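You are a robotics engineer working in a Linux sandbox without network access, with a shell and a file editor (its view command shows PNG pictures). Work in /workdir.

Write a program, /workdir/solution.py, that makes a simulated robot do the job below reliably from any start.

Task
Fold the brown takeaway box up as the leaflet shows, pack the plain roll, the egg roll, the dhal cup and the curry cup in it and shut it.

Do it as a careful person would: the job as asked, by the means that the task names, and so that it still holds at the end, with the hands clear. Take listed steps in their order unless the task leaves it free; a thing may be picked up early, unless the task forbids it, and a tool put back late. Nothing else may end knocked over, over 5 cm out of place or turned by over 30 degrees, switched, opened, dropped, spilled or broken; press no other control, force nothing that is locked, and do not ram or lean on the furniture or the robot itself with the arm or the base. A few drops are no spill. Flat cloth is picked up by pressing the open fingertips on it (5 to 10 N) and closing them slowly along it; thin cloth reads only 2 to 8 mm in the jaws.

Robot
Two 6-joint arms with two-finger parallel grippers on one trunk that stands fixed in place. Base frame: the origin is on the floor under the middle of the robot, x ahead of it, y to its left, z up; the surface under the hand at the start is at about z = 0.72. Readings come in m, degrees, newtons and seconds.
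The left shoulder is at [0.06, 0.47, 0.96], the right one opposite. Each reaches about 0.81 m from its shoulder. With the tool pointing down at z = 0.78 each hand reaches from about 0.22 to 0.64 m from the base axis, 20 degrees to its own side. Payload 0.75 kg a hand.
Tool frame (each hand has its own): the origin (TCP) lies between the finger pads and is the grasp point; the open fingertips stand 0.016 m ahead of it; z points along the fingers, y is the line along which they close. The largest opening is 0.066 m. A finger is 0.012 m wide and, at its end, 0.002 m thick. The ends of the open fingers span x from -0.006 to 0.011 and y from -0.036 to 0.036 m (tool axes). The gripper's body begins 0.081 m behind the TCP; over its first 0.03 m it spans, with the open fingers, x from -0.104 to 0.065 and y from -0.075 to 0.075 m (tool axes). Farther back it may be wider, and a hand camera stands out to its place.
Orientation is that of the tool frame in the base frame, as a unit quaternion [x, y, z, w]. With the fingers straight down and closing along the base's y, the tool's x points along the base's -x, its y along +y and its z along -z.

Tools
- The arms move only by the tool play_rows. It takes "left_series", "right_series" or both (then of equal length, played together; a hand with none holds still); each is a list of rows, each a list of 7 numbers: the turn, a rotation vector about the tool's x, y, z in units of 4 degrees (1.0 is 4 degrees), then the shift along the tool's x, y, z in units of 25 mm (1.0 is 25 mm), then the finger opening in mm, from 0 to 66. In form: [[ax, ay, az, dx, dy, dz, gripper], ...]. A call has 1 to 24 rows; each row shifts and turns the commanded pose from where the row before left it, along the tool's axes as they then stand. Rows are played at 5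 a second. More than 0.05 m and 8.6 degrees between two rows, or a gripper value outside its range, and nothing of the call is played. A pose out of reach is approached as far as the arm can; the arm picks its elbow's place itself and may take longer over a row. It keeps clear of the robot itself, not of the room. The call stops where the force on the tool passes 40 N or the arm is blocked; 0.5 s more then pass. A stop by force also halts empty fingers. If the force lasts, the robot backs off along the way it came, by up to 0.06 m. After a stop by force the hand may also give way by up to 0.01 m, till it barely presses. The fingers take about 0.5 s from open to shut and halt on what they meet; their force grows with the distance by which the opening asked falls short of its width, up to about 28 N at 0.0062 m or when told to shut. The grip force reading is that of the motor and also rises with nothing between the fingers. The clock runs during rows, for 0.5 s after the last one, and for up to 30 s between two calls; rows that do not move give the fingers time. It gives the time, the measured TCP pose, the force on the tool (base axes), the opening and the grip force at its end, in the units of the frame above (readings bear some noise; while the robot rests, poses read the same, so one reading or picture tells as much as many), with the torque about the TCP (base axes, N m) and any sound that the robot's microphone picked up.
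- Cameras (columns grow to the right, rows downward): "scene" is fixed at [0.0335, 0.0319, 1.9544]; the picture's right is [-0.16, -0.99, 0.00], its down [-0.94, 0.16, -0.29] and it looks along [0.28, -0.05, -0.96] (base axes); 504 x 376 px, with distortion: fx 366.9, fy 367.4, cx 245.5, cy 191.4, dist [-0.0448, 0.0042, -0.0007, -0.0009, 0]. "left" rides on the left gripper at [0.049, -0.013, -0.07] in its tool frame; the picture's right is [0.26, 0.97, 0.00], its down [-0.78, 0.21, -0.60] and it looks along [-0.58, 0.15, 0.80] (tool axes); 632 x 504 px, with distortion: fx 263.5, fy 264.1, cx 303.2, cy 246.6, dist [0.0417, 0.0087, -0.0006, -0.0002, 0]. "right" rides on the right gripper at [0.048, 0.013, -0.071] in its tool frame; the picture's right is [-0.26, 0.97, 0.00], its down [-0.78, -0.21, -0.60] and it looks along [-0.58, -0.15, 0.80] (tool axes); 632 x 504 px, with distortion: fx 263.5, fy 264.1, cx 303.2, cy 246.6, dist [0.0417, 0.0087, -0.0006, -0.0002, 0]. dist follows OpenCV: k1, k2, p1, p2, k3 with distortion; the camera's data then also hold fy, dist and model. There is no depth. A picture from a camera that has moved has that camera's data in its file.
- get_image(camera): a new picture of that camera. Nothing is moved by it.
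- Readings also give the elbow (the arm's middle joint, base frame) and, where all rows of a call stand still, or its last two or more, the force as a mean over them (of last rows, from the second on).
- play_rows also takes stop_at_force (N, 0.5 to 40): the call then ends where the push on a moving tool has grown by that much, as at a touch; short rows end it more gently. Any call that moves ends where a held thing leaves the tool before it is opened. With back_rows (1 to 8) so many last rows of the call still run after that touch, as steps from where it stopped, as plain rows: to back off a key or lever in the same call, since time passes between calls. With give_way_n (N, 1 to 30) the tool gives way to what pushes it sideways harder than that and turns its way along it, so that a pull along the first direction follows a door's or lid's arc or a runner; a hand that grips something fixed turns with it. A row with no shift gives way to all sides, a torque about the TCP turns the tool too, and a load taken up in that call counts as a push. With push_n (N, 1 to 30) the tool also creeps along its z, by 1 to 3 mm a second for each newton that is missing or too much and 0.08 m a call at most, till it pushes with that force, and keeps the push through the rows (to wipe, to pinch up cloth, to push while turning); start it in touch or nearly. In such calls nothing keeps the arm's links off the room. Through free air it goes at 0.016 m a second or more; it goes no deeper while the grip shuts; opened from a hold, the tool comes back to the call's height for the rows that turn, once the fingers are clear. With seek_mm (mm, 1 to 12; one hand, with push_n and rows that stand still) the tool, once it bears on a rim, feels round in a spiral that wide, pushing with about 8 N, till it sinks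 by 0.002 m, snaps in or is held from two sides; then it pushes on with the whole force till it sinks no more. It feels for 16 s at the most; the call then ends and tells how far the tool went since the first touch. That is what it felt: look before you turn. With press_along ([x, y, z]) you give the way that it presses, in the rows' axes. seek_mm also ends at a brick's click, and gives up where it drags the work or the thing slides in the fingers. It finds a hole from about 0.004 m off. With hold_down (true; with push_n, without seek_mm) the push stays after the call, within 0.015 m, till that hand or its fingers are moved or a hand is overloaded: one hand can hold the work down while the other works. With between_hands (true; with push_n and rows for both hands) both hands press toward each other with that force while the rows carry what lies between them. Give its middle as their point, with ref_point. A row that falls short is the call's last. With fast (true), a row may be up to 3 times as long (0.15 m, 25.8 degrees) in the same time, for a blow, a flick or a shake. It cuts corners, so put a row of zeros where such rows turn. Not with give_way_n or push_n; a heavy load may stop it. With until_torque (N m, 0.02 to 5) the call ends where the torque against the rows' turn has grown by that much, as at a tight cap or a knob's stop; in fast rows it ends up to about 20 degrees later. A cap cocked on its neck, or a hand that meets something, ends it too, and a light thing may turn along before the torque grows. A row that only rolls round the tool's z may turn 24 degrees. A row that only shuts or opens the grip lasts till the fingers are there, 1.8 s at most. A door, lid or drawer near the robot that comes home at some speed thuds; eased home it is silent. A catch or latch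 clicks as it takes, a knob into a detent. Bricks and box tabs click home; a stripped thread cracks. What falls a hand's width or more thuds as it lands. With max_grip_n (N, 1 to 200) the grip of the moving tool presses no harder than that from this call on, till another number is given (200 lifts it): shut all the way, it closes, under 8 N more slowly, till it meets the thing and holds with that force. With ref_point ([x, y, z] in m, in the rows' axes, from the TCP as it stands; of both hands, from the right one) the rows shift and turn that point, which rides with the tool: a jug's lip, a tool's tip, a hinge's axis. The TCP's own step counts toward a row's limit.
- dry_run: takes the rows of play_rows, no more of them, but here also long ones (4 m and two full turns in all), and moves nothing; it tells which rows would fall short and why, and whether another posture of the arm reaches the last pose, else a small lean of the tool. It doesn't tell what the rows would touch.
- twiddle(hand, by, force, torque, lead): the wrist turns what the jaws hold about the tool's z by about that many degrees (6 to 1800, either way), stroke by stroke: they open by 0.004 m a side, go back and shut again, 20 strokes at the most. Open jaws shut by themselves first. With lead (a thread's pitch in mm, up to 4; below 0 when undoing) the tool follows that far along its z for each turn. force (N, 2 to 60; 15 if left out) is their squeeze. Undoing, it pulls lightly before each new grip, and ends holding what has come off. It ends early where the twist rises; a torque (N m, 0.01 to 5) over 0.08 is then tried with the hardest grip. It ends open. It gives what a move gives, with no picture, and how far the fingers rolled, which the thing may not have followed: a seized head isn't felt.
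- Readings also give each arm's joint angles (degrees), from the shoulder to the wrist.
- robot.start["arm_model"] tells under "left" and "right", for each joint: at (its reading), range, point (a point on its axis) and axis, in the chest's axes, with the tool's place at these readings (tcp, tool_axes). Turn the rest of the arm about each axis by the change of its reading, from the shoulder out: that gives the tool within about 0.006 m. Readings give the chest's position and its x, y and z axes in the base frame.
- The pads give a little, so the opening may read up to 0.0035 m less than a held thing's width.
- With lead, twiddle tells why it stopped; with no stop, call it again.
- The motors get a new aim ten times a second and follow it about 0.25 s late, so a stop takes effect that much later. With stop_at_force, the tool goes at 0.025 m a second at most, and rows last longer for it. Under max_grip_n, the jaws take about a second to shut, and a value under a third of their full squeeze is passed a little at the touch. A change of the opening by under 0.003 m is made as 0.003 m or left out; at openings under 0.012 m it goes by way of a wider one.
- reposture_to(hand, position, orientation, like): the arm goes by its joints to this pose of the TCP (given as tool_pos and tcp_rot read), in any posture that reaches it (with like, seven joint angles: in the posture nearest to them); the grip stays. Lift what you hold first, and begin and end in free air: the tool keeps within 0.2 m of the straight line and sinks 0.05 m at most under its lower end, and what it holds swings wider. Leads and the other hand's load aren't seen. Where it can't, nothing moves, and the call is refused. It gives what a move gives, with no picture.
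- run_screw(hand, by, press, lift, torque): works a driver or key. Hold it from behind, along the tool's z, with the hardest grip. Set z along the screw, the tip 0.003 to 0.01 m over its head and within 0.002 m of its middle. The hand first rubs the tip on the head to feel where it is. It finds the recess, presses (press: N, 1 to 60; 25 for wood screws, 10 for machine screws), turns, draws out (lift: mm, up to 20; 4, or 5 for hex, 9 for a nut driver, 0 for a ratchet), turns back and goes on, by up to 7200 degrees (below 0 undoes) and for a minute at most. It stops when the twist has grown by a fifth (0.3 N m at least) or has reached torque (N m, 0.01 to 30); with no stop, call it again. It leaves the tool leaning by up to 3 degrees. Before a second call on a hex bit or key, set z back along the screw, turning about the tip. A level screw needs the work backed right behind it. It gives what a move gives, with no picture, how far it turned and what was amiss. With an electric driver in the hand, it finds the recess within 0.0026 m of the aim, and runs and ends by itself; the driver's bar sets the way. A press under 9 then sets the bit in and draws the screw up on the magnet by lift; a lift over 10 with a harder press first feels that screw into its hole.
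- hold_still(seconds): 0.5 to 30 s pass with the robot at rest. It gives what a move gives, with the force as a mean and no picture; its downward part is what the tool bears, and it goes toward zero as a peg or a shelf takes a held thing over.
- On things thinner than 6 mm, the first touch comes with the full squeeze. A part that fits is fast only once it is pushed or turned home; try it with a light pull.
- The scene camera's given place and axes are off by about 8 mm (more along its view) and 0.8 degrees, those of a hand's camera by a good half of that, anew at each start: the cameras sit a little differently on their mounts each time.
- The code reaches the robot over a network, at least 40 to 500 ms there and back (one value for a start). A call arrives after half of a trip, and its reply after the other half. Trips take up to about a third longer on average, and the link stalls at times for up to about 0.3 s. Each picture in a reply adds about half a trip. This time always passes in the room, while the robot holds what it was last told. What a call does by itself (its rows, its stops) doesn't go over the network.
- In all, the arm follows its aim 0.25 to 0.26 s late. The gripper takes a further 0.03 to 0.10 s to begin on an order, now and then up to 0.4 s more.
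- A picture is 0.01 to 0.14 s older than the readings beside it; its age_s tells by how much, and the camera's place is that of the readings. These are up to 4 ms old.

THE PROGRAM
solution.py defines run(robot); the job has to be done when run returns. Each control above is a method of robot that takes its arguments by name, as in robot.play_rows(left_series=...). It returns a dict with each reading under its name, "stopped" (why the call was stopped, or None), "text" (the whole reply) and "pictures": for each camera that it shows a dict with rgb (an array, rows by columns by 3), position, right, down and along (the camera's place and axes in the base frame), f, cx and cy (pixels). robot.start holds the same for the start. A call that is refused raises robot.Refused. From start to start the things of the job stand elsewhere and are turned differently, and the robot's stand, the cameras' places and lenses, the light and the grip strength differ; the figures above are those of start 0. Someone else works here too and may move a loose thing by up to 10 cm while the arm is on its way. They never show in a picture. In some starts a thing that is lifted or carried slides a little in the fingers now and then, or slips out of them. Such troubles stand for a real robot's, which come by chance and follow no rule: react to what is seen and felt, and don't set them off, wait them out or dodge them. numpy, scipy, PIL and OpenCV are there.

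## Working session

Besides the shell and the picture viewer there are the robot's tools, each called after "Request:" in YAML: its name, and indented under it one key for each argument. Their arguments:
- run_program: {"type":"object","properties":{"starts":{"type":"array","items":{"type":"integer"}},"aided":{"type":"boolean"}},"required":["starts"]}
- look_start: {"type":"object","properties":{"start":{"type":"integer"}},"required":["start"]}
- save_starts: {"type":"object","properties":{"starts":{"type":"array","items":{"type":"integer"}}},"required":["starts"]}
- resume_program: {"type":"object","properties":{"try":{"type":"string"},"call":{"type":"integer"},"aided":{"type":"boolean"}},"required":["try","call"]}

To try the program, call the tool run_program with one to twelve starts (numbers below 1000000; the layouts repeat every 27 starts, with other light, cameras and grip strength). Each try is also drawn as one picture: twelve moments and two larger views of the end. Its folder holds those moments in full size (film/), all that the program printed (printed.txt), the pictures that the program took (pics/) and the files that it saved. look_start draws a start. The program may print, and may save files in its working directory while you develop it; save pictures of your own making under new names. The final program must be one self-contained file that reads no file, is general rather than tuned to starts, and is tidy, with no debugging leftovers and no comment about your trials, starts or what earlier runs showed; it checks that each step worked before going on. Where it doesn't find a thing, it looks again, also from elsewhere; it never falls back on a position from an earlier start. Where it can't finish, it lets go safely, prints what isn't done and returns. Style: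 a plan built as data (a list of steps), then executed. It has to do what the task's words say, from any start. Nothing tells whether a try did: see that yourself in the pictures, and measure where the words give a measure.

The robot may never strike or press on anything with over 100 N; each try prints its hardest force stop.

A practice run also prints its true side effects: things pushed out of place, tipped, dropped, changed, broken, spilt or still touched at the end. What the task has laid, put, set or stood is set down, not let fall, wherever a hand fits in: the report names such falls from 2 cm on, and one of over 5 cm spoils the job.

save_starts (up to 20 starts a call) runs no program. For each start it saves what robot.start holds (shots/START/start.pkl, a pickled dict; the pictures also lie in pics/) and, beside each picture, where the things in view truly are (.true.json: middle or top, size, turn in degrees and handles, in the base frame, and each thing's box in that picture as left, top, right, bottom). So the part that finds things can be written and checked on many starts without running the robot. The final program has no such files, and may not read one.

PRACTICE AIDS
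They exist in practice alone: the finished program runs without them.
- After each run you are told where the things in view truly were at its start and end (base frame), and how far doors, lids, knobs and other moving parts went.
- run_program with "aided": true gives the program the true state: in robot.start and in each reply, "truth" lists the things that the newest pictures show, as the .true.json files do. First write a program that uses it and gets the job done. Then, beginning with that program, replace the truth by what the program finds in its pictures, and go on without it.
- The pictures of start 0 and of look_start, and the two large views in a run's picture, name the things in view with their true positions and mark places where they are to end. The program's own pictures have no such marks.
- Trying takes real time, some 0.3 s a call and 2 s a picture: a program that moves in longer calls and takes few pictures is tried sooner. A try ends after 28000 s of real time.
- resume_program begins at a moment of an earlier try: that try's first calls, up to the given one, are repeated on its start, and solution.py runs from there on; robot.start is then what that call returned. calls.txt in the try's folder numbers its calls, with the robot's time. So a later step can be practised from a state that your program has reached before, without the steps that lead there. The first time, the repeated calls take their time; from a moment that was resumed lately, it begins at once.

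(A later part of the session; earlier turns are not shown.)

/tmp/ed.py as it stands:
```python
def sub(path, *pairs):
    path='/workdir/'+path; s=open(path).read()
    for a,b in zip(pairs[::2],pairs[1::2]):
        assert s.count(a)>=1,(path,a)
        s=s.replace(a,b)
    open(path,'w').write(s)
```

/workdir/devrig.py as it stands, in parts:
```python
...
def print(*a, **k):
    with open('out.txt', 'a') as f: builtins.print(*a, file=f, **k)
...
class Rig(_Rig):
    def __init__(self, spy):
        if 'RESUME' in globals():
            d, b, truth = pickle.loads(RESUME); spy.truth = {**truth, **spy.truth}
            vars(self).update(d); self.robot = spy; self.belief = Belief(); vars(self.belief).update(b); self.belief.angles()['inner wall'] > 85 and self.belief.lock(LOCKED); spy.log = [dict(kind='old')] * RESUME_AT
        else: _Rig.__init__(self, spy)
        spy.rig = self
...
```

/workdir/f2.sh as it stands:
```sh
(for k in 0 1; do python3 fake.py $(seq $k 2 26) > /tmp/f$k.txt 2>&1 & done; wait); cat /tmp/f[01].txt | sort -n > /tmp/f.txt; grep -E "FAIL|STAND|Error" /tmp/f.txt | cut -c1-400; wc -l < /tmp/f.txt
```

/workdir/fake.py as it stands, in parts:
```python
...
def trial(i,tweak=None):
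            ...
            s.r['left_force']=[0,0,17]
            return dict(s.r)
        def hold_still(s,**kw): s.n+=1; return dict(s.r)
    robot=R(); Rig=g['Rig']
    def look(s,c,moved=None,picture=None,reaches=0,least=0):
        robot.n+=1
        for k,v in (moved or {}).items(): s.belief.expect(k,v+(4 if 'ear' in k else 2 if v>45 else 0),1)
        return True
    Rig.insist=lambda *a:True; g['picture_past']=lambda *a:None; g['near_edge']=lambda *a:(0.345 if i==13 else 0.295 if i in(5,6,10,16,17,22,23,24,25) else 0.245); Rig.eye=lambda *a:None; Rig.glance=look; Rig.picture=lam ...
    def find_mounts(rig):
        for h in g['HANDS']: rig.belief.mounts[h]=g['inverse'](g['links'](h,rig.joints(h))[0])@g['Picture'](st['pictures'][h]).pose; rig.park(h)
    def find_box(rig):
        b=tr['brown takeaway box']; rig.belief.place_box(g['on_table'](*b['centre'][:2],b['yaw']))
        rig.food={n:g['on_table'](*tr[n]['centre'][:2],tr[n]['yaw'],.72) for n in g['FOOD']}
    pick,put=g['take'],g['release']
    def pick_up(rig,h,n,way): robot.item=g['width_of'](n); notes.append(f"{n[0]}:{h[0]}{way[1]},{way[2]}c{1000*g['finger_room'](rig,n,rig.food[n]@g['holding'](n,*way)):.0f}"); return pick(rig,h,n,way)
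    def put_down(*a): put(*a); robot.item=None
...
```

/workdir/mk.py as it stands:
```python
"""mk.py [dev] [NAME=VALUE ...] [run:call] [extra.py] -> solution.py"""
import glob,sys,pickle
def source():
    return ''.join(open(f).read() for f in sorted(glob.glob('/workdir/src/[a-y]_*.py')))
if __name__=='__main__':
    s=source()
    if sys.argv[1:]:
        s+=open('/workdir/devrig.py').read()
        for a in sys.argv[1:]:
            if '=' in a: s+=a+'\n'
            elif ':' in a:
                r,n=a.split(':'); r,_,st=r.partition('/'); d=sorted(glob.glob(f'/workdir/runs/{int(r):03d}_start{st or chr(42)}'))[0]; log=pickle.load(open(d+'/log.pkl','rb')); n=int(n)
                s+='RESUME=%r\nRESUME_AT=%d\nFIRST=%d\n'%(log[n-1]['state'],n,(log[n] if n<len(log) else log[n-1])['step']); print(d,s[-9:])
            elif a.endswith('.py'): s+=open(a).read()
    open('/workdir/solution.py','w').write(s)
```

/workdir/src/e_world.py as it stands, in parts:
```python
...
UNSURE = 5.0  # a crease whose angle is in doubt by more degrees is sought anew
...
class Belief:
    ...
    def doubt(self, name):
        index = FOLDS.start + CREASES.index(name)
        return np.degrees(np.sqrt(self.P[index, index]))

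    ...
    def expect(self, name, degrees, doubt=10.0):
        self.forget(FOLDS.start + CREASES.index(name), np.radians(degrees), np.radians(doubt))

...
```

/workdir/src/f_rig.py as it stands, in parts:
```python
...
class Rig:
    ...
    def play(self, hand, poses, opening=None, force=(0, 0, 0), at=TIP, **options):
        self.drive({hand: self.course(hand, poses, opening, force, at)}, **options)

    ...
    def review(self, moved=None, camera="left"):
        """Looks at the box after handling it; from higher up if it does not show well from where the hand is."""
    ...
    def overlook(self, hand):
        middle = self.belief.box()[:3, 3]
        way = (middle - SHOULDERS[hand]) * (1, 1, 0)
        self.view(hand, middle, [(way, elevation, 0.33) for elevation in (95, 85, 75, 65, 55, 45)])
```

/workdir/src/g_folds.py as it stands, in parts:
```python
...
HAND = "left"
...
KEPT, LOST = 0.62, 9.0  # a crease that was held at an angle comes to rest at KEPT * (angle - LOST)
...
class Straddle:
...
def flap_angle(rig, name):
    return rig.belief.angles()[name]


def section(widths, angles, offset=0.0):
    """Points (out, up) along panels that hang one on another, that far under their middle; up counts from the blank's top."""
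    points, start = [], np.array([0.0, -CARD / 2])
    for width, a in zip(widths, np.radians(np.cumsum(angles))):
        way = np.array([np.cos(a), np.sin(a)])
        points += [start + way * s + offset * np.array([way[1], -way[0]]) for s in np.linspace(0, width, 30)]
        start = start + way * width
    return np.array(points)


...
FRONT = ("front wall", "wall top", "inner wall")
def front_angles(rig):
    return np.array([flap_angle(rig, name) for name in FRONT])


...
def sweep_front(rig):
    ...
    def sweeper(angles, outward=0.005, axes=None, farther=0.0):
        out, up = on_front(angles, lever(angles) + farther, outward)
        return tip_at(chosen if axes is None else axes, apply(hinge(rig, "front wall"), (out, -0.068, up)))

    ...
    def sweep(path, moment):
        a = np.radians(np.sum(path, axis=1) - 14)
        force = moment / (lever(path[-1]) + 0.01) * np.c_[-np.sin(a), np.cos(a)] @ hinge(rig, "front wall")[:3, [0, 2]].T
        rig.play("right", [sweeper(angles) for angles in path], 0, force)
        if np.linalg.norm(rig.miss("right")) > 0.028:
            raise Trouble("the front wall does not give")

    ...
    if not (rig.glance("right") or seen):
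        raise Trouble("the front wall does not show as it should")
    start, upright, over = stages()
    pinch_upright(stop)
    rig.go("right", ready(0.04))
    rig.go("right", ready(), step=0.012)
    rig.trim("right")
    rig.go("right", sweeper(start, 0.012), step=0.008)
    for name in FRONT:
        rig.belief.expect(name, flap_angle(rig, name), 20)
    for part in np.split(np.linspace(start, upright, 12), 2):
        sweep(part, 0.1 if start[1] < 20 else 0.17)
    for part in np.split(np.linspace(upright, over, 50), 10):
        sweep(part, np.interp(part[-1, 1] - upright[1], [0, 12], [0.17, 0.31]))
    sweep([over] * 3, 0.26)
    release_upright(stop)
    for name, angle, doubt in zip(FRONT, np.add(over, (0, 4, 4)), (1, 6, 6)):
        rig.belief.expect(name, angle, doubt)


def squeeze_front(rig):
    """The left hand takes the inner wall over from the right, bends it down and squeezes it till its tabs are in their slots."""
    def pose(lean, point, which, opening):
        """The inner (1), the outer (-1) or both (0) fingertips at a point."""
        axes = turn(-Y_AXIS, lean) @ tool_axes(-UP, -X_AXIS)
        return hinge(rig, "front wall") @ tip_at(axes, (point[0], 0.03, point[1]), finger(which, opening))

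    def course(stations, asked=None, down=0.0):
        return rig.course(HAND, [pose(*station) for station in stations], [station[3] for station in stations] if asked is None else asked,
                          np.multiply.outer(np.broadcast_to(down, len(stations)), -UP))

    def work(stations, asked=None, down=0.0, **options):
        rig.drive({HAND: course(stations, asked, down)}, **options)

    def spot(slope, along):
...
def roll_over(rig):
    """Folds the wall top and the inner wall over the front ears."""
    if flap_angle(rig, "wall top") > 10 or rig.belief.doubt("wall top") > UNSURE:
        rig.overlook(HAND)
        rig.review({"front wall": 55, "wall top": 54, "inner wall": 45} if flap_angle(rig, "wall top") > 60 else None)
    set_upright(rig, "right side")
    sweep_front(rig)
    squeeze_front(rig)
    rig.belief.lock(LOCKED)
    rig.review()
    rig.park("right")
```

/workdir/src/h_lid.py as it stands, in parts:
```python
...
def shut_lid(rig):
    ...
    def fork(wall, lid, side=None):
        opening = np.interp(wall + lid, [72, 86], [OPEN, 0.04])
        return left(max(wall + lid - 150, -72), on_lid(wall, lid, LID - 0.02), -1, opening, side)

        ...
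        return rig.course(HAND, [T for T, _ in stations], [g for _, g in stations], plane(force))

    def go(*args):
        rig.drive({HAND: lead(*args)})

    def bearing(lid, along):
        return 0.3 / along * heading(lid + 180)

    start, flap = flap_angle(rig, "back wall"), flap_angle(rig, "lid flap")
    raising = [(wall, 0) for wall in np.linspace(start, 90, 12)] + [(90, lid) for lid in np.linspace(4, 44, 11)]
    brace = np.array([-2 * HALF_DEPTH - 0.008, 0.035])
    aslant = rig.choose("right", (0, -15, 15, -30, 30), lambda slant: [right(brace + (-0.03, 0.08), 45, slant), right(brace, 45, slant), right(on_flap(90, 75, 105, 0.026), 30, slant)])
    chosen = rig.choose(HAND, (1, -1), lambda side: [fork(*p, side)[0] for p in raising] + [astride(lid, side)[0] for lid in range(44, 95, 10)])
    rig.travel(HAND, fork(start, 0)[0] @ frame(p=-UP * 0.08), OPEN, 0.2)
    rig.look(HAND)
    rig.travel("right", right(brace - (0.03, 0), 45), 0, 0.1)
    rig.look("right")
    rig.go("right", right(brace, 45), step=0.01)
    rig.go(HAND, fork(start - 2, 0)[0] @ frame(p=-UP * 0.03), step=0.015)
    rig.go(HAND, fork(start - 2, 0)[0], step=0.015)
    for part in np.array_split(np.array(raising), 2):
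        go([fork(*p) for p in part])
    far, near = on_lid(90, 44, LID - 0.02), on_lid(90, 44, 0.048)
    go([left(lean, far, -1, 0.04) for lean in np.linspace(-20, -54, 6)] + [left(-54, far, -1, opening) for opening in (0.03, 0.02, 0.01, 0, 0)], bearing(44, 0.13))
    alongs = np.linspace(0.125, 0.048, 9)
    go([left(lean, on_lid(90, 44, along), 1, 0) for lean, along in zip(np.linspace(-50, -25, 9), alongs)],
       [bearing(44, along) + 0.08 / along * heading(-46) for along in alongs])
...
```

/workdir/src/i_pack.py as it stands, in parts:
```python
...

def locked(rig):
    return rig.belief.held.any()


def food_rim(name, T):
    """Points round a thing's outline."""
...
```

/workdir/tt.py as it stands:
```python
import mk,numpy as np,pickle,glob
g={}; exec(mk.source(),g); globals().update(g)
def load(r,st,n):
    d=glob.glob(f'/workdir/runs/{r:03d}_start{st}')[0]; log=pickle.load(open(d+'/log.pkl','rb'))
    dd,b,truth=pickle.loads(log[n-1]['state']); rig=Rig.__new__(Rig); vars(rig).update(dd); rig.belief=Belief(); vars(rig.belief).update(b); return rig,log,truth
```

```bash
cd /workdir && cat > a_.py <<'EOF'
from ed import sub
sub('src/g_folds.py','''    for name in FRONT:
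        rig.belief.expect(name, flap_angle(rig, name), 20)
    for part in np.split(np.linspace(start''','''    for part in np.split(np.linspace(start''',
'''        rig.play("right", [sweeper(angles) for angles in path], 0, force)
''','''        for name, rest in zip(FRONT, np.maximum(start, KEPT * (path[-1] - LOST))):
            rig.belief.expect(name, rest, 20)
        rig.play("right", [sweeper(angles) for angles in path], 0, force)
''','sweep([over] * 3, 0.26)','sweep(np.array([over] * 3), 0.26)',
'''    if flap_angle(rig, "wall top") > 10 or rig.belief.doubt("wall top") > UNSURE:
        rig.overlook(HAND)
        rig.review({"front wall": 55, "wall top": 54, "inner wall": 45} if flap_angle(rig, "wall top") > 60 else None)
''','''    if flap_angle(rig, "wall top") > 10 or rig.belief.doubt("wall top") > UNSURE:
        rig.overlook(HAND)
        rig.review(dict(zip(FRONT, front_angles(rig))))
''','''    squeeze_front(rig)
    rig.belief.lock''','''    try:
        squeeze_front(rig)
    except Trouble:
        for name, rest in zip(FRONT, (55, 54, 45)):
            rig.belief.expect(name, rest, 20)
        raise
    rig.belief.lock''',
'''    """Folds the wall top and the inner wall over the front ears."""
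''','''    """Folds the wall top and the inner wall over the front ears."""
    if locked(rig):
        return
''')
sub('src/i_pack.py','''def locked(rig):
    return rig.belief.held.any()


''','')
sub('src/g_folds.py','''def section(widths''','''def locked(rig):
    return rig.belief.held.any()


def section(widths''')
sub('src/h_lid.py','''    start, flap = flap_angle(rig, "back wall"), flap_angle(rig, "lid flap")
    raising = [(wall, 0) for wall in np.linspace(start, 90, 12)] + [(90, lid) for lid in np.linspace(4, 44, 11)]
''','''    start, bent, flap = flap_angle(rig, "back wall"), np.clip(flap_angle(rig, "lid") - 8, 0, 40), flap_angle(rig, "lid flap")
    raising = [(wall, bent) for wall in np.linspace(start, 90, 12)] + [(90, lid) for lid in np.linspace(bent + 4, 44, 11)]
''','fork(start, 0)','fork(start, bent)','fork(start - 2, 0)','fork(start - 2, bent)')
sub('devrig.py',"vars(self).update(d); self.robot = spy;","self.tints = {}; vars(self).update(d); self.robot = spy;")
EOF
python3 a_.py && time bash f2.sh; head -3 /tmp/f.txt | cut -c1-300
```

```text
0 294 2s 2->0.41,0.29 13->0.41,0.21 FAIL 14 fold the wall top and the inner wall over: the front wall does not give roll_over:1524 sweep_front:1454 sweep:1430 | tight 12l:6
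1 293 2s 2->0.41,0.24 13->0.41,0.20 FAIL 14 fold the wall top and the inner wall over: the front wall does not give roll_over:1524 sweep_front:1454 sweep:1430 | tight 12l:7
2 294 2s 2->0.41,0.24 13->0.41,0.20 FAIL 14 fold the wall top and the inner wall over: the front wall does not give roll_over:1524 sweep_front:1454 sweep:1430 | tight 12l:7
3 294 2s 2->0.41,0.29 13->0.41,0.22 FAIL 14 fold the wall top and the inner wall over: the front wall does not give roll_over:1524 sweep_front:1454 sweep:1430 | tight 12l:6
4 293 2s 2->0.41,0.24 13->0.41,0.20 FAIL 14 fold the wall top and the inner wall over: the front wall does not give roll_over:1524 sweep_front:1454 sweep:1430 | tight 12l:7
5 294 2s 2->0.41,0.31 13->0.41,0.24 FAIL 14 fold the wall top and the inner wall over: the front wall does not give roll_over:1524 sweep_front:1454 sweep:1430 | tight 1l:3
6 292 2s 2->0.41,0.24 13->0.41,0.20 FAIL 14 fold the wall top and the inner wall over: the front wall does not give roll_over:1524 sweep_front:1454 sweep:1430 | tight 1l:7 12l:7
7 293 2s 2->0.41,0.24 13->0.41,0.20 FAIL 14 fold the wall top and the inner wall over: the front wall does not give roll_over:1524 sweep_front:1454 sweep:1430 | tight 12l:7
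8 293 2s 2->0.41,0.24 13->0.41,0.20 FAIL 14 fold the wall top and the inner wall over: the front wall does not give roll_over:1524 sweep_front:1454 sweep:1430 | tight 12l:7
9 293 2s 2->0.41,0.27 13->0.41,0.20 FAIL 14 fold the wall top and the inner wall over: the front wall does not give roll_over:1524 sweep_front:1454 sweep:1430 | tight 12l:6
10 292 2s 2->0.41,0.24 13->0.41,0.20 FAIL 14 fold the wall top and the inner wall over: the front wall does not give roll_over:1524 sweep_front:1454 sweep:1430 | tight 1l:6 12l:7
11 292 2s 2->0.41,0.25 13->0.41,0.20 FAIL 14 fold the wall top and the inner wall over: the front wall does not give roll_over:1524 sweep_front:1454 sweep:1430 | tight 12l:6
12 292 2s 2->0.41,0.24 13->0.41,0.20 FAIL 14 fold the wall top and the inner wall over: the front wall does not give roll_over:1524 sweep_front:1454 sweep:1430 | tight 12l:7
13 292 2s 2->0.46,0.28 13->0.46,0.20 FAIL 14 fold the wall top and the inner wall over: the front wall does not give roll_over:1524 sweep_front:1454 sweep:1430 | tight
14 294 2s 2->0.41,0.25 13->0.41,0.20 FAIL 14 fold the wall top and the inner wall over: the front wall does not give roll_over:1524 sweep_front:1454 sweep:1430 | tight 12l:6
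15 293 2s 2->0.41,0.25 13->0.41,0.20 FAIL 14 fold the wall top and the inner wall over: the front wall does not give roll_over:1524 sweep_front:1454 sweep:1430 | tight 12l:6
16 293 2s 2->0.41,0.24 13->0.41,0.20 FAIL 14 fold the wall top and the inner wall over: the front wall does not give roll_over:1524 sweep_front:1454 sweep:1430 | tight 12l:7
17 294 1s 2->0.41,0.24 13->0.41,0.20 FAIL 14 fold the wall top and the inner wall over: the front wall does not give roll_over:1524 sweep_front:1454 sweep:1430 | tight 12l:7
18 293 2s 2->0.41,0.27 13->0.41,0.20 FAIL 14 fold the wall top and the inner wall over: the front wall does not give roll_over:1524 sweep_front:1454 sweep:1430 | tight 12l:7
19 295 2s 2->0.41,0.32 13->0.41,0.24 FAIL 14 fold the wall top and the inner wall over: the front wall does not give roll_over:1524 sweep_front:1454 sweep:1430 | tight
20 293 1s 2->0.41,0.24 13->0.41,0.20 FAIL 14 fold the wall top and the inner wall over: the front wall does not give roll_over:1524 sweep_front:1454 sweep:1430 | tight 12l:7
21 286 1s 13->0.41,0.21 FAIL 14 fold the wall top and the inner wall over: the front wall does not give roll_over:1524 sweep_front:1454 sweep:1430 | tight 12l:6
22 293 1s 2->0.41,0.24 13->0.41,0.20 FAIL 14 fold the wall top and the inner wall over: the front wall does not give roll_over:1524 sweep_front:1454 sweep:1430 | tight 12l:7
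23 293 1s 2->0.41,0.24 13->0.41,0.20 FAIL 14 fold the wall top and the inner wall over: the front wall does not give roll_over:1524 sweep_front:1454 sweep:1430 | tight 1l:7 12l:7
24 293 1s 2->0.41,0.28 13->0.41,0.20 FAIL 14 fold the wall top and the inner wall over: the front wall does not give roll_over:1524 sweep_front:1454 sweep:1430 | tight 12l:7
25 293 2s 2->0.41,0.24 13->0.41,0.20 FAIL 14 fold the wall top and the inner wall over: the front wall does not give roll_over:1524 sweep_front:1454 sweep:1430 | tight 12l:7
26 293 2s 2->0.41,0.24 13->0.41,0.20 FAIL 14 fold the wall top and the inner wall over: the front wall does not give roll_over:1524 sweep_front:1454 sweep:1430 | tight 12l:7
27
0 294 2s 2->0.41,0.29 13->0.41,0.21 FAIL 14 fold the wall top and the inner wall over: the front wall does not give roll_over:1524 sweep_front:1454 sweep:1430 | tight 12l:6
1 293 2s 2->0.41,0.24 13->0.41,0.20 FAIL 14 fold the wall top and the inner wall over: the front wall does not give roll_over:1524 sweep_front:1454 sweep:1430 | tight 12l:7
2 294 2s 2->0.41,0.24 13->0.41,0.20 FAIL 14 fold the wall top and the inner wall over: the front wall does not give roll_over:1524 sweep_front:1454 sweep:1430 | tight 12l:7
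real	0m23.373s
user	0m42.921s
sys	0m0.349s
```

```bash
cd /workdir && sed -i 's/Rig.insist=lambda \*a:True;/Rig.insist=lambda *a:True; Rig.miss=lambda *a:np.zeros(3);/' fake.py && sed -i "s/^        for k,v in (moved or {}).items(): s.belief.expect(k,v+/        [s.belief.expect(k,v,1) for k,v in s.belief.angles().items() if s.belief.doubt(k)>4]\n&/" fake.py && sed -i 's/| cut -c1-400;/| cut -c1-300 | head -4;/' f2.sh && time bash f2.sh; head -2 /tmp/f.txt | cut -c1-300; (python3 fb3.py 0 2 77 & python3 fb3.py 1 2 77; wait); cat > a_.py <<'EOF'
import pickle,numpy as np
R=sum([pickle.load(open(f'/tmp/fb3_{k}.pkl','rb')) for k in (0,1)],[])
for name in ('plain roll','egg roll','dhal cup','curry cup'):
    T=[r for r in R if r[3]==name and r[5] and r[6]<.36]; F=[r for r in R if r[3]==name and not r[5] and r[6]<.36]
    print(name,len(T),'m',np.percentile([r[6] for r in T],(10,50,90)).round(2))
    for r in F: print('  F',r[0],r[1],r[2][0],*np.round(r[6:10],2))
    for r in [r for r in R if r[3]==name and not r[4] and (r[6]>.29 or not r[5])]: print('  miss',r[0],r[1],r[2][0],r[5],*np.round(r[6:10],2),r[10])
EOF
python3 a_.py
```

```text
27
0 589 4s 2->0.41,0.29 13->0.41,0.21 16->0.41,0.29 18->0.45,0.29 21->0.41,0.29 p:l29,14c50 24 FAR0.00 p:l0,0c34 e:r8,0c22 e:l0,0c16 d:l0,0c50 c:l0,0c50 28->0.41,0.16 | tight 12l:6 24l:3 25l:4 25r:6
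1 579 3s 2->0.41,0.24 13->0.41,0.20 18->0.45,0.21 21->0.41,0.21 p:r0,0c50 p:l0,0c28 e:r8,0c50 e:l0,0c28 d:l0,0c25 c:l-15,0c50 28->0.41,0.16 | tight 12l:7 24r:5 24l:4 25l:4 25r:5 27l:4
plain roll 59 m [0.12 0.16 0.23]
  F 077_start10 26 r 0.33 1.28 0.92 0.0
  miss 077_start0 503 l False 0.44 0.98 0.91 0.0 False
  miss 077_start10 521 r True 0.52 1.19 0.92 0.8 False
egg roll 48 m [0.1  0.15 0.29]
  miss 077_start10 584 l False 0.5 1.0 0.51 1.0 True
  miss 077_start7 561 l True 0.31 2.02 0.59 0.0 True
dhal cup 47 m [0.04 0.07 0.16]
curry cup 44 m [0.05 0.1  0.28]
real	0m52.761s
user	1m38.955s
sys	0m0.288s
```

```bash
cd /workdir && cp -r src old/src78 && python3 mk.py dev TRIES=3
```

```text
(no output)
```

Request:
run_program:
  starts: [28,30,31,33,35,36,38,39,41,43,46,48]
  aided: true

```text
start 28: the program ran to its end; ended at 606 s after 245 calls; force stops 0; side effects: none; picture: runs/078_start28/film.png
truly, at the start (base frame, m): brown takeaway box middle [0.39, 0.238, 0.721], turned 34.0 degrees; plain roll middle [0.454, -0.042, 0.733], turned -96.0 degrees; brown takeaway box inside top [0.389, 0.239, 0.723], turned 34.0 degrees; egg roll middle [0.567, -0.149, 0.733], turned -89.0 degrees; dhal cup middle [0.319, -0.037, 0.734], turned -106.0 degrees; curry cup middle [0.285, -0.127, 0.734], turned -118.0 degrees; folded orange t-shirt middle [0.469, -0.372, 0.749], turned -89.0 degrees; brown takeaway box left side middle [0.288, 0.17, 0.721], turned to 0.0 degrees (shut 90.0, open 0.0); brown takeaway box front wall middle [0.45, 0.148, 0.721], turned to -0.0 degrees (shut 90.0, open 0.0); brown takeaway box back wall middle [0.33, 0.328, 0.721], turned to -0.0 degrees (shut 90.0, open 0.0); folded orange t-shirt middle [0.476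, -0.369, 0.729], turned -91.0 degrees; brown takeaway box left front ear middle [0.348, 0.08, 0.721], turned to -0.0 degrees (shut 90.0, open 0.0); brown takeaway box wall top middle [0.467, 0.123, 0.721], turned to -0.0 degrees (shut 90.0, open 0.0); brown takeaway box left back ear middle [0.228, 0.259, 0.721], turned to 0.0 degrees (shut 90.0, open 0.0); brown takeaway box right side middle [0.493, 0.306, 0.721], turned to -0.0 degrees (shut 90.0, open 0.0); brown takeaway box inner wall middle [0.483, 0.099, 0.721], turned to -0.0 degrees (shut 90.0, open 0.0)
truly, at the end (base frame, m): brown takeaway box middle [0.276, 0.172, 0.727], turned 36.0 degrees; plain roll middle [0.454, -0.042, 0.733], turned -96.0 degrees; brown takeaway box inside top [0.275, 0.174, 0.728], turned 36.0 degrees; egg roll middle [0.567, -0.149, 0.733], turned -89.0 degrees; dhal cup middle [0.302, -0.055, 0.734], turned -101.0 degrees; curry cup middle [0.285, -0.127, 0.734], turned -118.0 degrees; brown takeaway box right side middle [0.372, 0.244, 0.75], turned to 16.9 degrees (shut 90.0, open 0.0); brown takeaway box right front ear middle [0.435, 0.157, 0.759], turned to 0.0 degrees (shut 90.0, open 0.0); brown takeaway box right back ear middle [0.309, 0.331, 0.74], turned to 0.1 degrees (shut 90.0, open 0.0); brown takeaway box front wall middle [0.339, 0.085, 0.737], turned to 0.0 degrees (shut 90.0, open 0.0); brown takeaway box wall top middle [0.356, 0.061, 0.739], turned to -0.0 degrees (shut 90.0, open 0.0); brown takeaway box back wall middle [0.213, 0.26, 0.717], turned to 0.1 degrees (shut 90.0, open 0.0); brown takeaway box inner wall middle [0.374, 0.037, 0.742], turned to -0.0 degrees (shut 90.0, open 0.0); brown takeaway box right lid wing middle [0.24, 0.412, 0.722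], turned to 0.7 degrees (shut 90.0, open 0.0); brown takeaway box left side middle [0.177, 0.1, 0.712], turned to -0.0 degrees (shut 90.0, open 0.0); brown takeaway box lid middle [0.153, 0.343, 0.708], turned to -0.2 degrees (shut 90.0, open 0.0)
truly, parts that move: brown takeaway box left side turns from 90 (shut) to 0 (open) degrees: 0 at the start, 0 to 0 on the way, -0 at the end; brown takeaway box front wall turns from 90 (shut) to 0 (open) degrees: -0 at the start, -0 to 0.2 on the way, 0 at the end; brown takeaway box back wall turns from 90 (shut) to 0 (open) degrees: -0 at the start, -0 to 0.7 on the way, 0.1 at the end; brown takeaway box left front ear turns from 90 (shut) to 0 (open) degrees: -0 at the start, -0 to 0.1 on the way, 0 at the end; brown takeaway box wall top turns from 90 (shut) to 0 (open) degrees: -0 at the start, -0 to -0 on the way, -0 at the end; brown takeaway box left back ear turns from 90 (shut) to 0 (open) degrees: 0 at the start, 0 to 0 on the way, -0 at the end; brown takeaway box right side turns from 90 (shut) to 0 (open) degrees: -0 at the start, -0 to 99.7 on the way, 16.9 at the end; brown takeaway box inner wall turns from 90 (shut) to 0 (open) degrees: -0 at the start, -0 to -0 on the way, -0 at the end

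start 30: the program ran to its end; ended at 1833 s after 726 calls; force stops 0; side effects: none; picture: runs/078_start30/film.png
truly, at the start (base frame, m): brown takeaway box middle [0.391, 0.299, 0.721], turned -34.0 degrees; plain roll middle [0.515, 0.049, 0.733], turned -90.0 degrees; brown takeaway box inside top [0.392, 0.3, 0.723], turned -34.0 degrees; egg roll middle [0.511, -0.026, 0.733], turned -85.0 degrees; dhal cup middle [0.399, 0.055, 0.734], turned -37.0 degrees; curry cup middle [0.317, 0.047, 0.734], turned -74.0 degrees; brown takeaway box left side middle [0.289, 0.367, 0.721], turned to 0.0 degrees (shut 90.0, open 0.0); brown takeaway box left back ear middle [0.349, 0.457, 0.721], turned to 0.0 degrees (shut 90.0, open 0.0); brown takeaway box left front ear middle [0.229, 0.278, 0.721], turned to -0.0 degrees (shut 90.0, open 0.0); brown takeaway box back wall middle [0.452, 0.389, 0.721], turned to -0.0 degrees (shut 90.0, open 0.0); brown takeaway box front wall middle [0.331, 0.209, 0.721], turned to -0.0 degrees (shut 90.0, open 0.0); brown takeaway box wall top middle [0.314, 0.184, 0.721], turned to -0.0 degrees (shut 90.0, open 0.0); brown takeaway box inner wall middle [0.298, 0.16, 0.721], turned to -0.0 degrees (shut 90.0, open 0.0); brown takeaway box left lid wing middle [0.418, 0.54, 0.721], turned to 0.0 degrees (shut 90.0, open 0.0); brown takeaway box right side middle [0.494, 0.23, 0.721], turned to 0.0 degrees (shut 90.0, open 0.0); brown takeaway box lid middle [0.509, 0.474, 0.721], turned to 0.0 degrees (shut 90.0, open 0.0)
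truly, at the end (base frame, m): brown takeaway box middle [0.487, 0.244, 0.722], turned 8.0 degrees; plain roll middle [0.515, 0.049, 0.733], turned -90.0 degrees; brown takeaway box inside top [0.487, 0.246, 0.723], turned 8.0 degrees; egg roll middle [0.511, -0.026, 0.733], turned -85.0 degrees; dhal cup middle [0.399, 0.055, 0.734], turned -37.0 degrees; curry cup middle [0.317, 0.047, 0.734], turned -74.0 degrees; brown takeaway box wall top middle [0.497, 0.167, 0.775], turned to 80.5 degrees (shut 90.0, open 0.0); brown takeaway box inner wall middle [0.497, 0.17, 0.75], turned to 98.6 degrees (shut 90.0, open 0.0); brown takeaway box front wall middle [0.498, 0.163, 0.748], turned to 89.5 degrees (shut 90.0, open 0.0); brown takeaway box right side middle [0.583, 0.257, 0.748], turned to 88.7 degrees (shut 90.0, open 0.0); brown takeaway box left side middle [0.391, 0.231, 0.748], turned to 88.7 degrees (shut 90.0, open 0.0); brown takeaway box right back ear middle [0.544, 0.331, 0.749], turned to 90.1 degrees (shut 90.0, open 0.0); brown takeaway box left back ear middle [0.409, 0.315, 0.749], turned to 86.0 degrees (shut 90.0, open 0.0); brown takeaway box back wall middle [0.472, 0.352, 0.722], turned to -0.0 degrees (shut 90.0, open 0.0); leaflet middle [0.753, 0.214, 0.841], turned -104.0 degrees; brown takeaway box lid middle [0.459, 0.454, 0.721], turned to 0.0 degrees (shut 90.0, open 0.0)
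truly, parts that move: brown takeaway box left side turns from 90 (shut) to 0 (open) degrees: 0 at the start, 0 to 141.8 on the way, 88.7 at the end; brown takeaway box left back ear turns from 90 (shut) to 0 (open) degrees: 0 at the start, -14.9 to 147.1 on the way, 86 at the end; brown takeaway box left front ear turns from 90 (shut) to 0 (open) degrees: -0 at the start, -15 to 150.9 on the way, 89.6 at the end; brown takeaway box back wall turns from 90 (shut) to 0 (open) degrees: -0 at the start, -2 to 0.2 on the way, -0 at the end; brown takeaway box front wall turns from 90 (shut) to 0 (open) degrees: -0 at the start, -0 to 90.6 on the way, 89.5 at the end; brown takeaway box wall top turns from 90 (shut) to 0 (open) degrees: -0 at the start, -0 to 97.4 on the way, 80.5 at the end; brown takeaway box inner wall turns from 90 (shut) to 0 (open) degrees: -0 at the start, -0 to 108.5 on the way, 98.6 at the end; brown takeaway box left lid wing turns from 90 (shut) to 0 (open) degrees: 0 at the start, 0 to 162.4 on the way, 95.6 at the end

start 31: the program ran to its end; ended at 984 s after 458 calls; force stops 1, the hardest at 44 N; side effects: none; picture: runs/078_start31/film.png
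truly, at the start (base frame, m): brown takeaway box middle [0.427, 0.208, 0.721], turned 36.0 degrees; plain roll middle [0.584, -0.023, 0.733], turned -11.0 degrees; brown takeaway box inside top [0.426, 0.209, 0.723], turned 36.0 degrees; egg roll middle [0.47, -0.137, 0.733], turned -94.0 degrees; dhal cup middle [0.397, -0.042, 0.734], turned -129.0 degrees; curry cup middle [0.335, -0.124, 0.734], turned 81.0 degrees; brown takeaway box left side middle [0.327, 0.135, 0.721], turned to 0.0 degrees (shut 90.0, open 0.0); brown takeaway box left back ear middle [0.264, 0.222, 0.721], turned to 0.0 degrees (shut 90.0, open 0.0); brown takeaway box left front ear middle [0.391, 0.049, 0.721], turned to -0.0 degrees (shut 90.0, open 0.0); brown takeaway box back wall middle [0.363, 0.295, 0.721], turned to -0.0 degrees (shut 90.0, open 0.0); brown takeaway box front wall middle [0.49, 0.12, 0.721], turned to -0.0 degrees (shut 90.0, open 0.0); brown takeaway box wall top middle [0.508, 0.096, 0.721], turned to -0.0 degrees (shut 90.0, open 0.0); brown takeaway box left lid wing middle [0.209, 0.315, 0.721], turned to 0.0 degrees (shut 90.0, open 0.0); brown takeaway box inner wall middle [0.525, 0.073, 0.721], turned to -0.0 degrees (shut 90.0, open 0.0); folded orange t-shirt middle [0.469, -0.372, 0.749], turned -89.0 degrees; brown takeaway box lid middle [0.302, 0.379, 0.721], turned to -0.0 degrees (shut 90.0, open 0.0)
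truly, at the end (base frame, m): brown takeaway box middle [0.411, 0.199, 0.722], turned 0.0 degrees; plain roll middle [0.584, -0.023, 0.733], turned -11.0 degrees; brown takeaway box inside top [0.411, 0.201, 0.723], turned 0.0 degrees; egg roll middle [0.47, -0.137, 0.733], turned -94.0 degrees; dhal cup middle [0.397, -0.042, 0.734], turned -129.0 degrees; curry cup middle [0.335, -0.124, 0.734], turned 81.0 degrees; brown takeaway box wall top middle [0.411, 0.12, 0.775], turned to 84.8 degrees (shut 90.0, open 0.0); brown takeaway box inner wall middle [0.411, 0.124, 0.749], turned to 94.4 degrees (shut 90.0, open 0.0); brown takeaway box front wall middle [0.411, 0.117, 0.748], turned to 89.5 degrees (shut 90.0, open 0.0); brown takeaway box right side middle [0.508, 0.199, 0.748], turned to 89.0 degrees (shut 90.0, open 0.0); brown takeaway box left side middle [0.315, 0.199, 0.748], turned to 91.2 degrees (shut 90.0, open 0.0); brown takeaway box right back ear middle [0.479, 0.283, 0.749], turned to 77.9 degrees (shut 90.0, open 0.0); brown takeaway box left back ear middle [0.344, 0.28, 0.747], turned to 85.0 degrees (shut 90.0, open 0.0); brown takeaway box back wall middle [0.411, 0.307, 0.722], turned to -0.0 degrees (shut 90.0, open 0.0); brown takeaway box lid middle [0.411, 0.41, 0.721], turned to 0.0 degrees (shut 90.0, open 0.0); leaflet middle [0.752, 0.228, 0.841], turned -90.0 degrees
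truly, parts that move: brown takeaway box left side turns from 90 (shut) to 0 (open) degrees: 0 at the start, 0 to 143.1 on the way, 91.2 at the end; brown takeaway box left back ear turns from 90 (shut) to 0 (open) degrees: 0 at the start, -19.2 to 148 on the way, 85 at the end; brown takeaway box left front ear turns from 90 (shut) to 0 (open) degrees: -0 at the start, -19.3 to 150.5 on the way, 89.6 at the end; brown takeaway box back wall turns from 90 (shut) to 0 (open) degrees: -0 at the start, -2 to 0.2 on the way, -0 at the end; brown takeaway box front wall turns from 90 (shut) to 0 (open) degrees: -0 at the start, -0 to 90.6 on the way, 89.5 at the end; brown takeaway box wall top turns from 90 (shut) to 0 (open) degrees: -0 at the start, -0 to 97.6 on the way, 84.8 at the end; brown takeaway box left lid wing turns from 90 (shut) to 0 (open) degrees: 0 at the start, 0 to 0.1 on the way, 0.1 at the end; brown takeaway box inner wall turns from 90 (shut) to 0 (open) degrees: -0 at the start, -0 to 108.5 on the way, 94.4 at the end

start 33: the program ran to its end; ended at 2261 s after 802 calls; force stops 0; side effects: none; picture: runs/078_start33/film.png
truly, at the start (base frame, m): brown takeaway box middle [0.476, 0.202, 0.721], turned -4.0 degrees; plain roll middle [0.585, -0.045, 0.733], turned -97.0 degrees; brown takeaway box inside top [0.477, 0.203, 0.723], turned -4.0 degrees; egg roll middle [0.526, -0.149, 0.733], turned -81.0 degrees; dhal cup middle [0.331, -0.113, 0.734], turned -54.0 degrees; curry cup middle [0.468, -0.062, 0.734], turned 3.0 degrees; brown takeaway box left side middle [0.354, 0.211, 0.721], turned to 0.0 degrees (shut 90.0, open 0.0); brown takeaway box left front ear middle [0.346, 0.103, 0.721], turned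 to -0.0 degrees (shut 90.0, open 0.0); brown takeaway box left back ear middle [0.362, 0.318, 0.721], turned to 0.0 degrees (shut 90.0, open 0.0); brown takeaway box front wall middle [0.469, 0.094, 0.721], turned to -0.0 degrees (shut 90.0, open 0.0); brown takeaway box back wall middle [0.484, 0.31, 0.721], turned to -0.0 degrees (shut 90.0, open 0.0); brown takeaway box wall top middle [0.466, 0.064, 0.721], turned to -0.0 degrees (shut 90.0, open 0.0); brown takeaway box inner wall middle [0.464, 0.035, 0.721], turned to -0.0 degrees (shut 90.0, open 0.0); brown takeaway box left lid wing middle [0.38, 0.424, 0.721], turned to 0.0 degrees (shut 90.0, open 0.0); brown takeaway box right side middle [0.599, 0.193, 0.721], turned to 0.0 degrees (shut 90.0, open 0.0); brown takeaway box lid middle [0.492, 0.412, 0.721], turned to 0.0 degrees (shut 90.0, open 0.0)
truly, at the end (base frame, m): yellow day tag middle [0.252, 0.643, 0.748], turned -90.0 degrees; peg holder middle [0.252, 0.685, 0.729], turned -90.0 degrees; blue tub lid middle [0.446, 0.666, 0.736], turned -2.0 degrees; folded orange t-shirt middle [0.519, -0.372, 0.749], turned -89.0 degrees; folded orange t-shirt middle [0.526, -0.369, 0.729], turned -91.0 degrees; brown takeaway box back wall middle [0.419, 0.237, 0.748], turned to 87.8 degrees (shut 90.0, open 0.0)
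truly, parts that move: brown takeaway box left side turns from 90 (shut) to 0 (open) degrees: 0 at the start, 0 to 139.4 on the way, 89.7 at the end; brown takeaway box left front ear turns from 90 (shut) to 0 (open) degrees: -0 at the start, -9.8 to 150.1 on the way, 89.6 at the end; brown takeaway box left back ear turns from 90 (shut) to 0 (open) degrees: 0 at the start, -9.8 to 148 on the way, 89.7 at the end; brown takeaway box front wall turns from 90 (shut) to 0 (open) degrees: -0 at the start, -0 to 90.6 on the way, 89.5 at the end; brown takeaway box back wall turns from 90 (shut) to 0 (open) degrees: -0 at the start, -2 to 90.5 on the way, 87.8 at the end; brown takeaway box wall top turns from 90 (shut) to 0 (open) degrees: -0 at the start, -0 to 98.4 on the way, 81.7 at the end; brown takeaway box inner wall turns from 90 (shut) to 0 (open) degrees: -0 at the start, -0 to 108.3 on the way, 97.4 at the end; brown takeaway box left lid wing turns from 90 (shut) to 0 (open) degrees: 0 at the start, 0 to 164.4 on the way, 96.5 at the end

start 35: the program ran to its end; ended at 1951 s after 753 calls; force stops 1, the hardest at 40 N; side effects: none; picture: runs/078_start35/film.png
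truly, at the start (base frame, m): brown takeaway box middle [0.436, 0.219, 0.721], turned 13.0 degrees; plain roll middle [0.485, -0.013, 0.733], turned -80.0 degrees; brown takeaway box inside top [0.436, 0.221, 0.723], turned 13.0 degrees; egg roll middle [0.507, -0.094, 0.733], turned -79.0 degrees; dhal cup middle [0.301, -0.094, 0.734], turned 24.0 degrees; curry cup middle [0.292, -0.009, 0.734], turned -63.0 degrees; brown takeaway box left side middle [0.316, 0.191, 0.721], turned to 0.0 degrees (shut 90.0, open 0.0); brown takeaway box left back ear middle [0.292, 0.296, 0.721], turned to 0.0 degrees (shut 90.0, open 0.0); brown takeaway box back wall middle [0.411, 0.325, 0.721], turned to -0.0 degrees (shut 90.0, open 0.0); brown takeaway box left front ear middle [0.341, 0.086, 0.721], turned to -0.0 degrees (shut 90.0, open 0.0); brown takeaway box front wall middle [0.461, 0.114, 0.721], turned to -0.0 degrees (shut 90.0, open 0.0); brown takeaway box left lid wing middle [0.278, 0.402, 0.721], turned to 0.0 degrees (shut 90.0, open 0.0); brown takeaway box lid middle [0.388, 0.425, 0.721], turned to 0.0 degrees (shut 90.0, open 0.0); brown takeaway box wall top middle [0.468, 0.085, 0.721], turned to -0.0 degrees (shut 90.0, open 0.0); brown takeaway box inner wall middle [0.475, 0.056, 0.721], turned to -0.0 degrees (shut 90.0, open 0.0); brown takeaway box right side middle [0.556, 0.248, 0.721], turned to 0.0 degrees (shut 90.0, open 0.0)
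truly, at the end (base frame, m): blue tub lid middle [0.395, 0.71, 0.736], turned 0.0 degrees; yellow day tag middle [0.202, 0.693, 0.748], turned -90.0 degrees; peg holder middle [0.202, 0.735, 0.729], turned -90.0 degrees; folded orange t-shirt middle [0.469, -0.322, 0.749], turned -89.0 degrees; folded orange t-shirt middle [0.476, -0.319, 0.729], turned -91.0 degrees; brown takeaway box back wall middle [0.42, 0.237, 0.748], turned to 87.8 degrees (shut 90.0, open 0.0)
truly, parts that move: brown takeaway box left side turns from 90 (shut) to 0 (open) degrees: 0 at the start, 0 to 142.5 on the way, 89.7 at the end; brown takeaway box left back ear turns from 90 (shut) to 0 (open) degrees: 0 at the start, -16.3 to 144.9 on the way, 89.7 at the end; brown takeaway box back wall turns from 90 (shut) to 0 (open) degrees: -0 at the start, -2 to 90.5 on the way, 87.8 at the end; brown takeaway box left front ear turns from 90 (shut) to 0 (open) degrees: -0 at the start, -16.4 to 150.9 on the way, 89.6 at the end; brown takeaway box front wall turns from 90 (shut) to 0 (open) degrees: -0 at the start, -0 to 90.6 on the way, 89.5 at the end; brown takeaway box left lid wing turns from 90 (shut) to 0 (open) degrees: 0 at the start, 0 to 163.8 on the way, 95.2 at the end; brown takeaway box lid turns from 90 (shut) to 0 (open) degrees: 0 at the start, -0.7 to 94.7 on the way, 94.7 at the end; brown takeaway box wall top turns from 90 (shut) to 0 (open) degrees: -0 at the start, -0 to 98.3 on the way, 82.3 at the end

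start 36: the program ran to its end; ended at 1969 s after 770 calls; force stops 2, the hardest at 40 N; side effects: none; picture: runs/078_start36/film.png
truly, at the start (base frame, m): brown takeaway box middle [0.443, 0.223, 0.721], turned 4.0 degrees; plain roll middle [0.566, -0.079, 0.733], turned -52.0 degrees; brown takeaway box inside top [0.443, 0.224, 0.723], turned 4.0 degrees; egg roll middle [0.443, -0.054, 0.733], turned -177.0 degrees; dhal cup middle [0.3, 0.035, 0.734], turned -22.0 degrees; curry cup middle [0.293, -0.087, 0.734], turned 95.0 degrees; brown takeaway box front wall middle [0.45, 0.115, 0.721], turned to -0.0 degrees (shut 90.0, open 0.0); brown takeaway box left side middle [0.32, 0.215, 0.721], turned to 0.0 degrees (shut 90.0, open 0.0); brown takeaway box left front ear middle [0.327, 0.108, 0.721], turned to -0.0 degrees (shut 90.0, open 0.0); brown takeaway box wall top middle [0.452, 0.085, 0.721], turned to -0.0 degrees (shut 90.0, open 0.0); brown takeaway box inner wall middle [0.453, 0.055, 0.721], turned to -0.0 degrees (shut 90.0, open 0.0); brown takeaway box back wall middle [0.436, 0.331, 0.721], turned to -0.0 degrees (shut 90.0, open 0.0); brown takeaway box left back ear middle [0.314, 0.322, 0.721], turned to 0.0 degrees (shut 90.0, open 0.0); brown takeaway box right side middle [0.566, 0.23, 0.721], turned to 0.0 degrees (shut 90.0, open 0.0); brown takeaway box right front ear middle [0.573, 0.123, 0.721], turned to -0.0 degrees (shut 90.0, open 0.0); brown takeaway box right back ear middle [0.559, 0.338, 0.721], turned to 0.0 degrees (shut 90.0, open 0.0)
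truly, at the end (base frame, m): brown takeaway box inside top [0.419, 0.133, 0.723], turned 0.0 degrees; blue tub lid middle [0.395, 0.71, 0.736], turned 0.0 degrees; yellow day tag middle [0.202, 0.693, 0.748], turned -90.0 degrees; peg holder middle [0.202, 0.735, 0.729], turned -90.0 degrees; folded orange t-shirt middle [0.469, -0.322, 0.749], turned -89.0 degrees; folded orange t-shirt middle [0.476, -0.319, 0.729], turned -91.0 degrees; brown takeaway box left back ear middle [0.352, 0.209, 0.748], turned to 90.0 degrees (shut 90.0, open 0.0)
truly, parts that move: brown takeaway box front wall turns from 90 (shut) to 0 (open) degrees: -0 at the start, -0 to 90.6 on the way, 89.5 at the end; brown takeaway box left side turns from 90 (shut) to 0 (open) degrees: 0 at the start, 0 to 139.6 on the way, 89.2 at the end; brown takeaway box left front ear turns from 90 (shut) to 0 (open) degrees: -0 at the start, -10.3 to 151.1 on the way, 89.6 at the end; brown takeaway box wall top turns from 90 (shut) to 0 (open) degrees: -0 at the start, -0 to 97.7 on the way, 81.4 at the end; brown takeaway box inner wall turns from 90 (shut) to 0 (open) degrees: -0 at the start, -0 to 108.5 on the way, 97.8 at the end; brown takeaway box back wall turns from 90 (shut) to 0 (open) degrees: -0 at the start, -1.9 to 90.6 on the way, 90.4 at the end; brown takeaway box left back ear turns from 90 (shut) to 0 (open) degrees: 0 at the start, -10.2 to 148.2 on the way, 90 at the end; brown takeaway box right side turns from 90 (shut) to 0 (open) degrees: 0 at the start, 0 to 138.1 on the way, 89.2 at the end

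start 38: the program ran to its end; ended at 2173 s after 902 calls; force stops 1, the hardest at 44 N; side effects: none; picture: runs/078_start38/film.png
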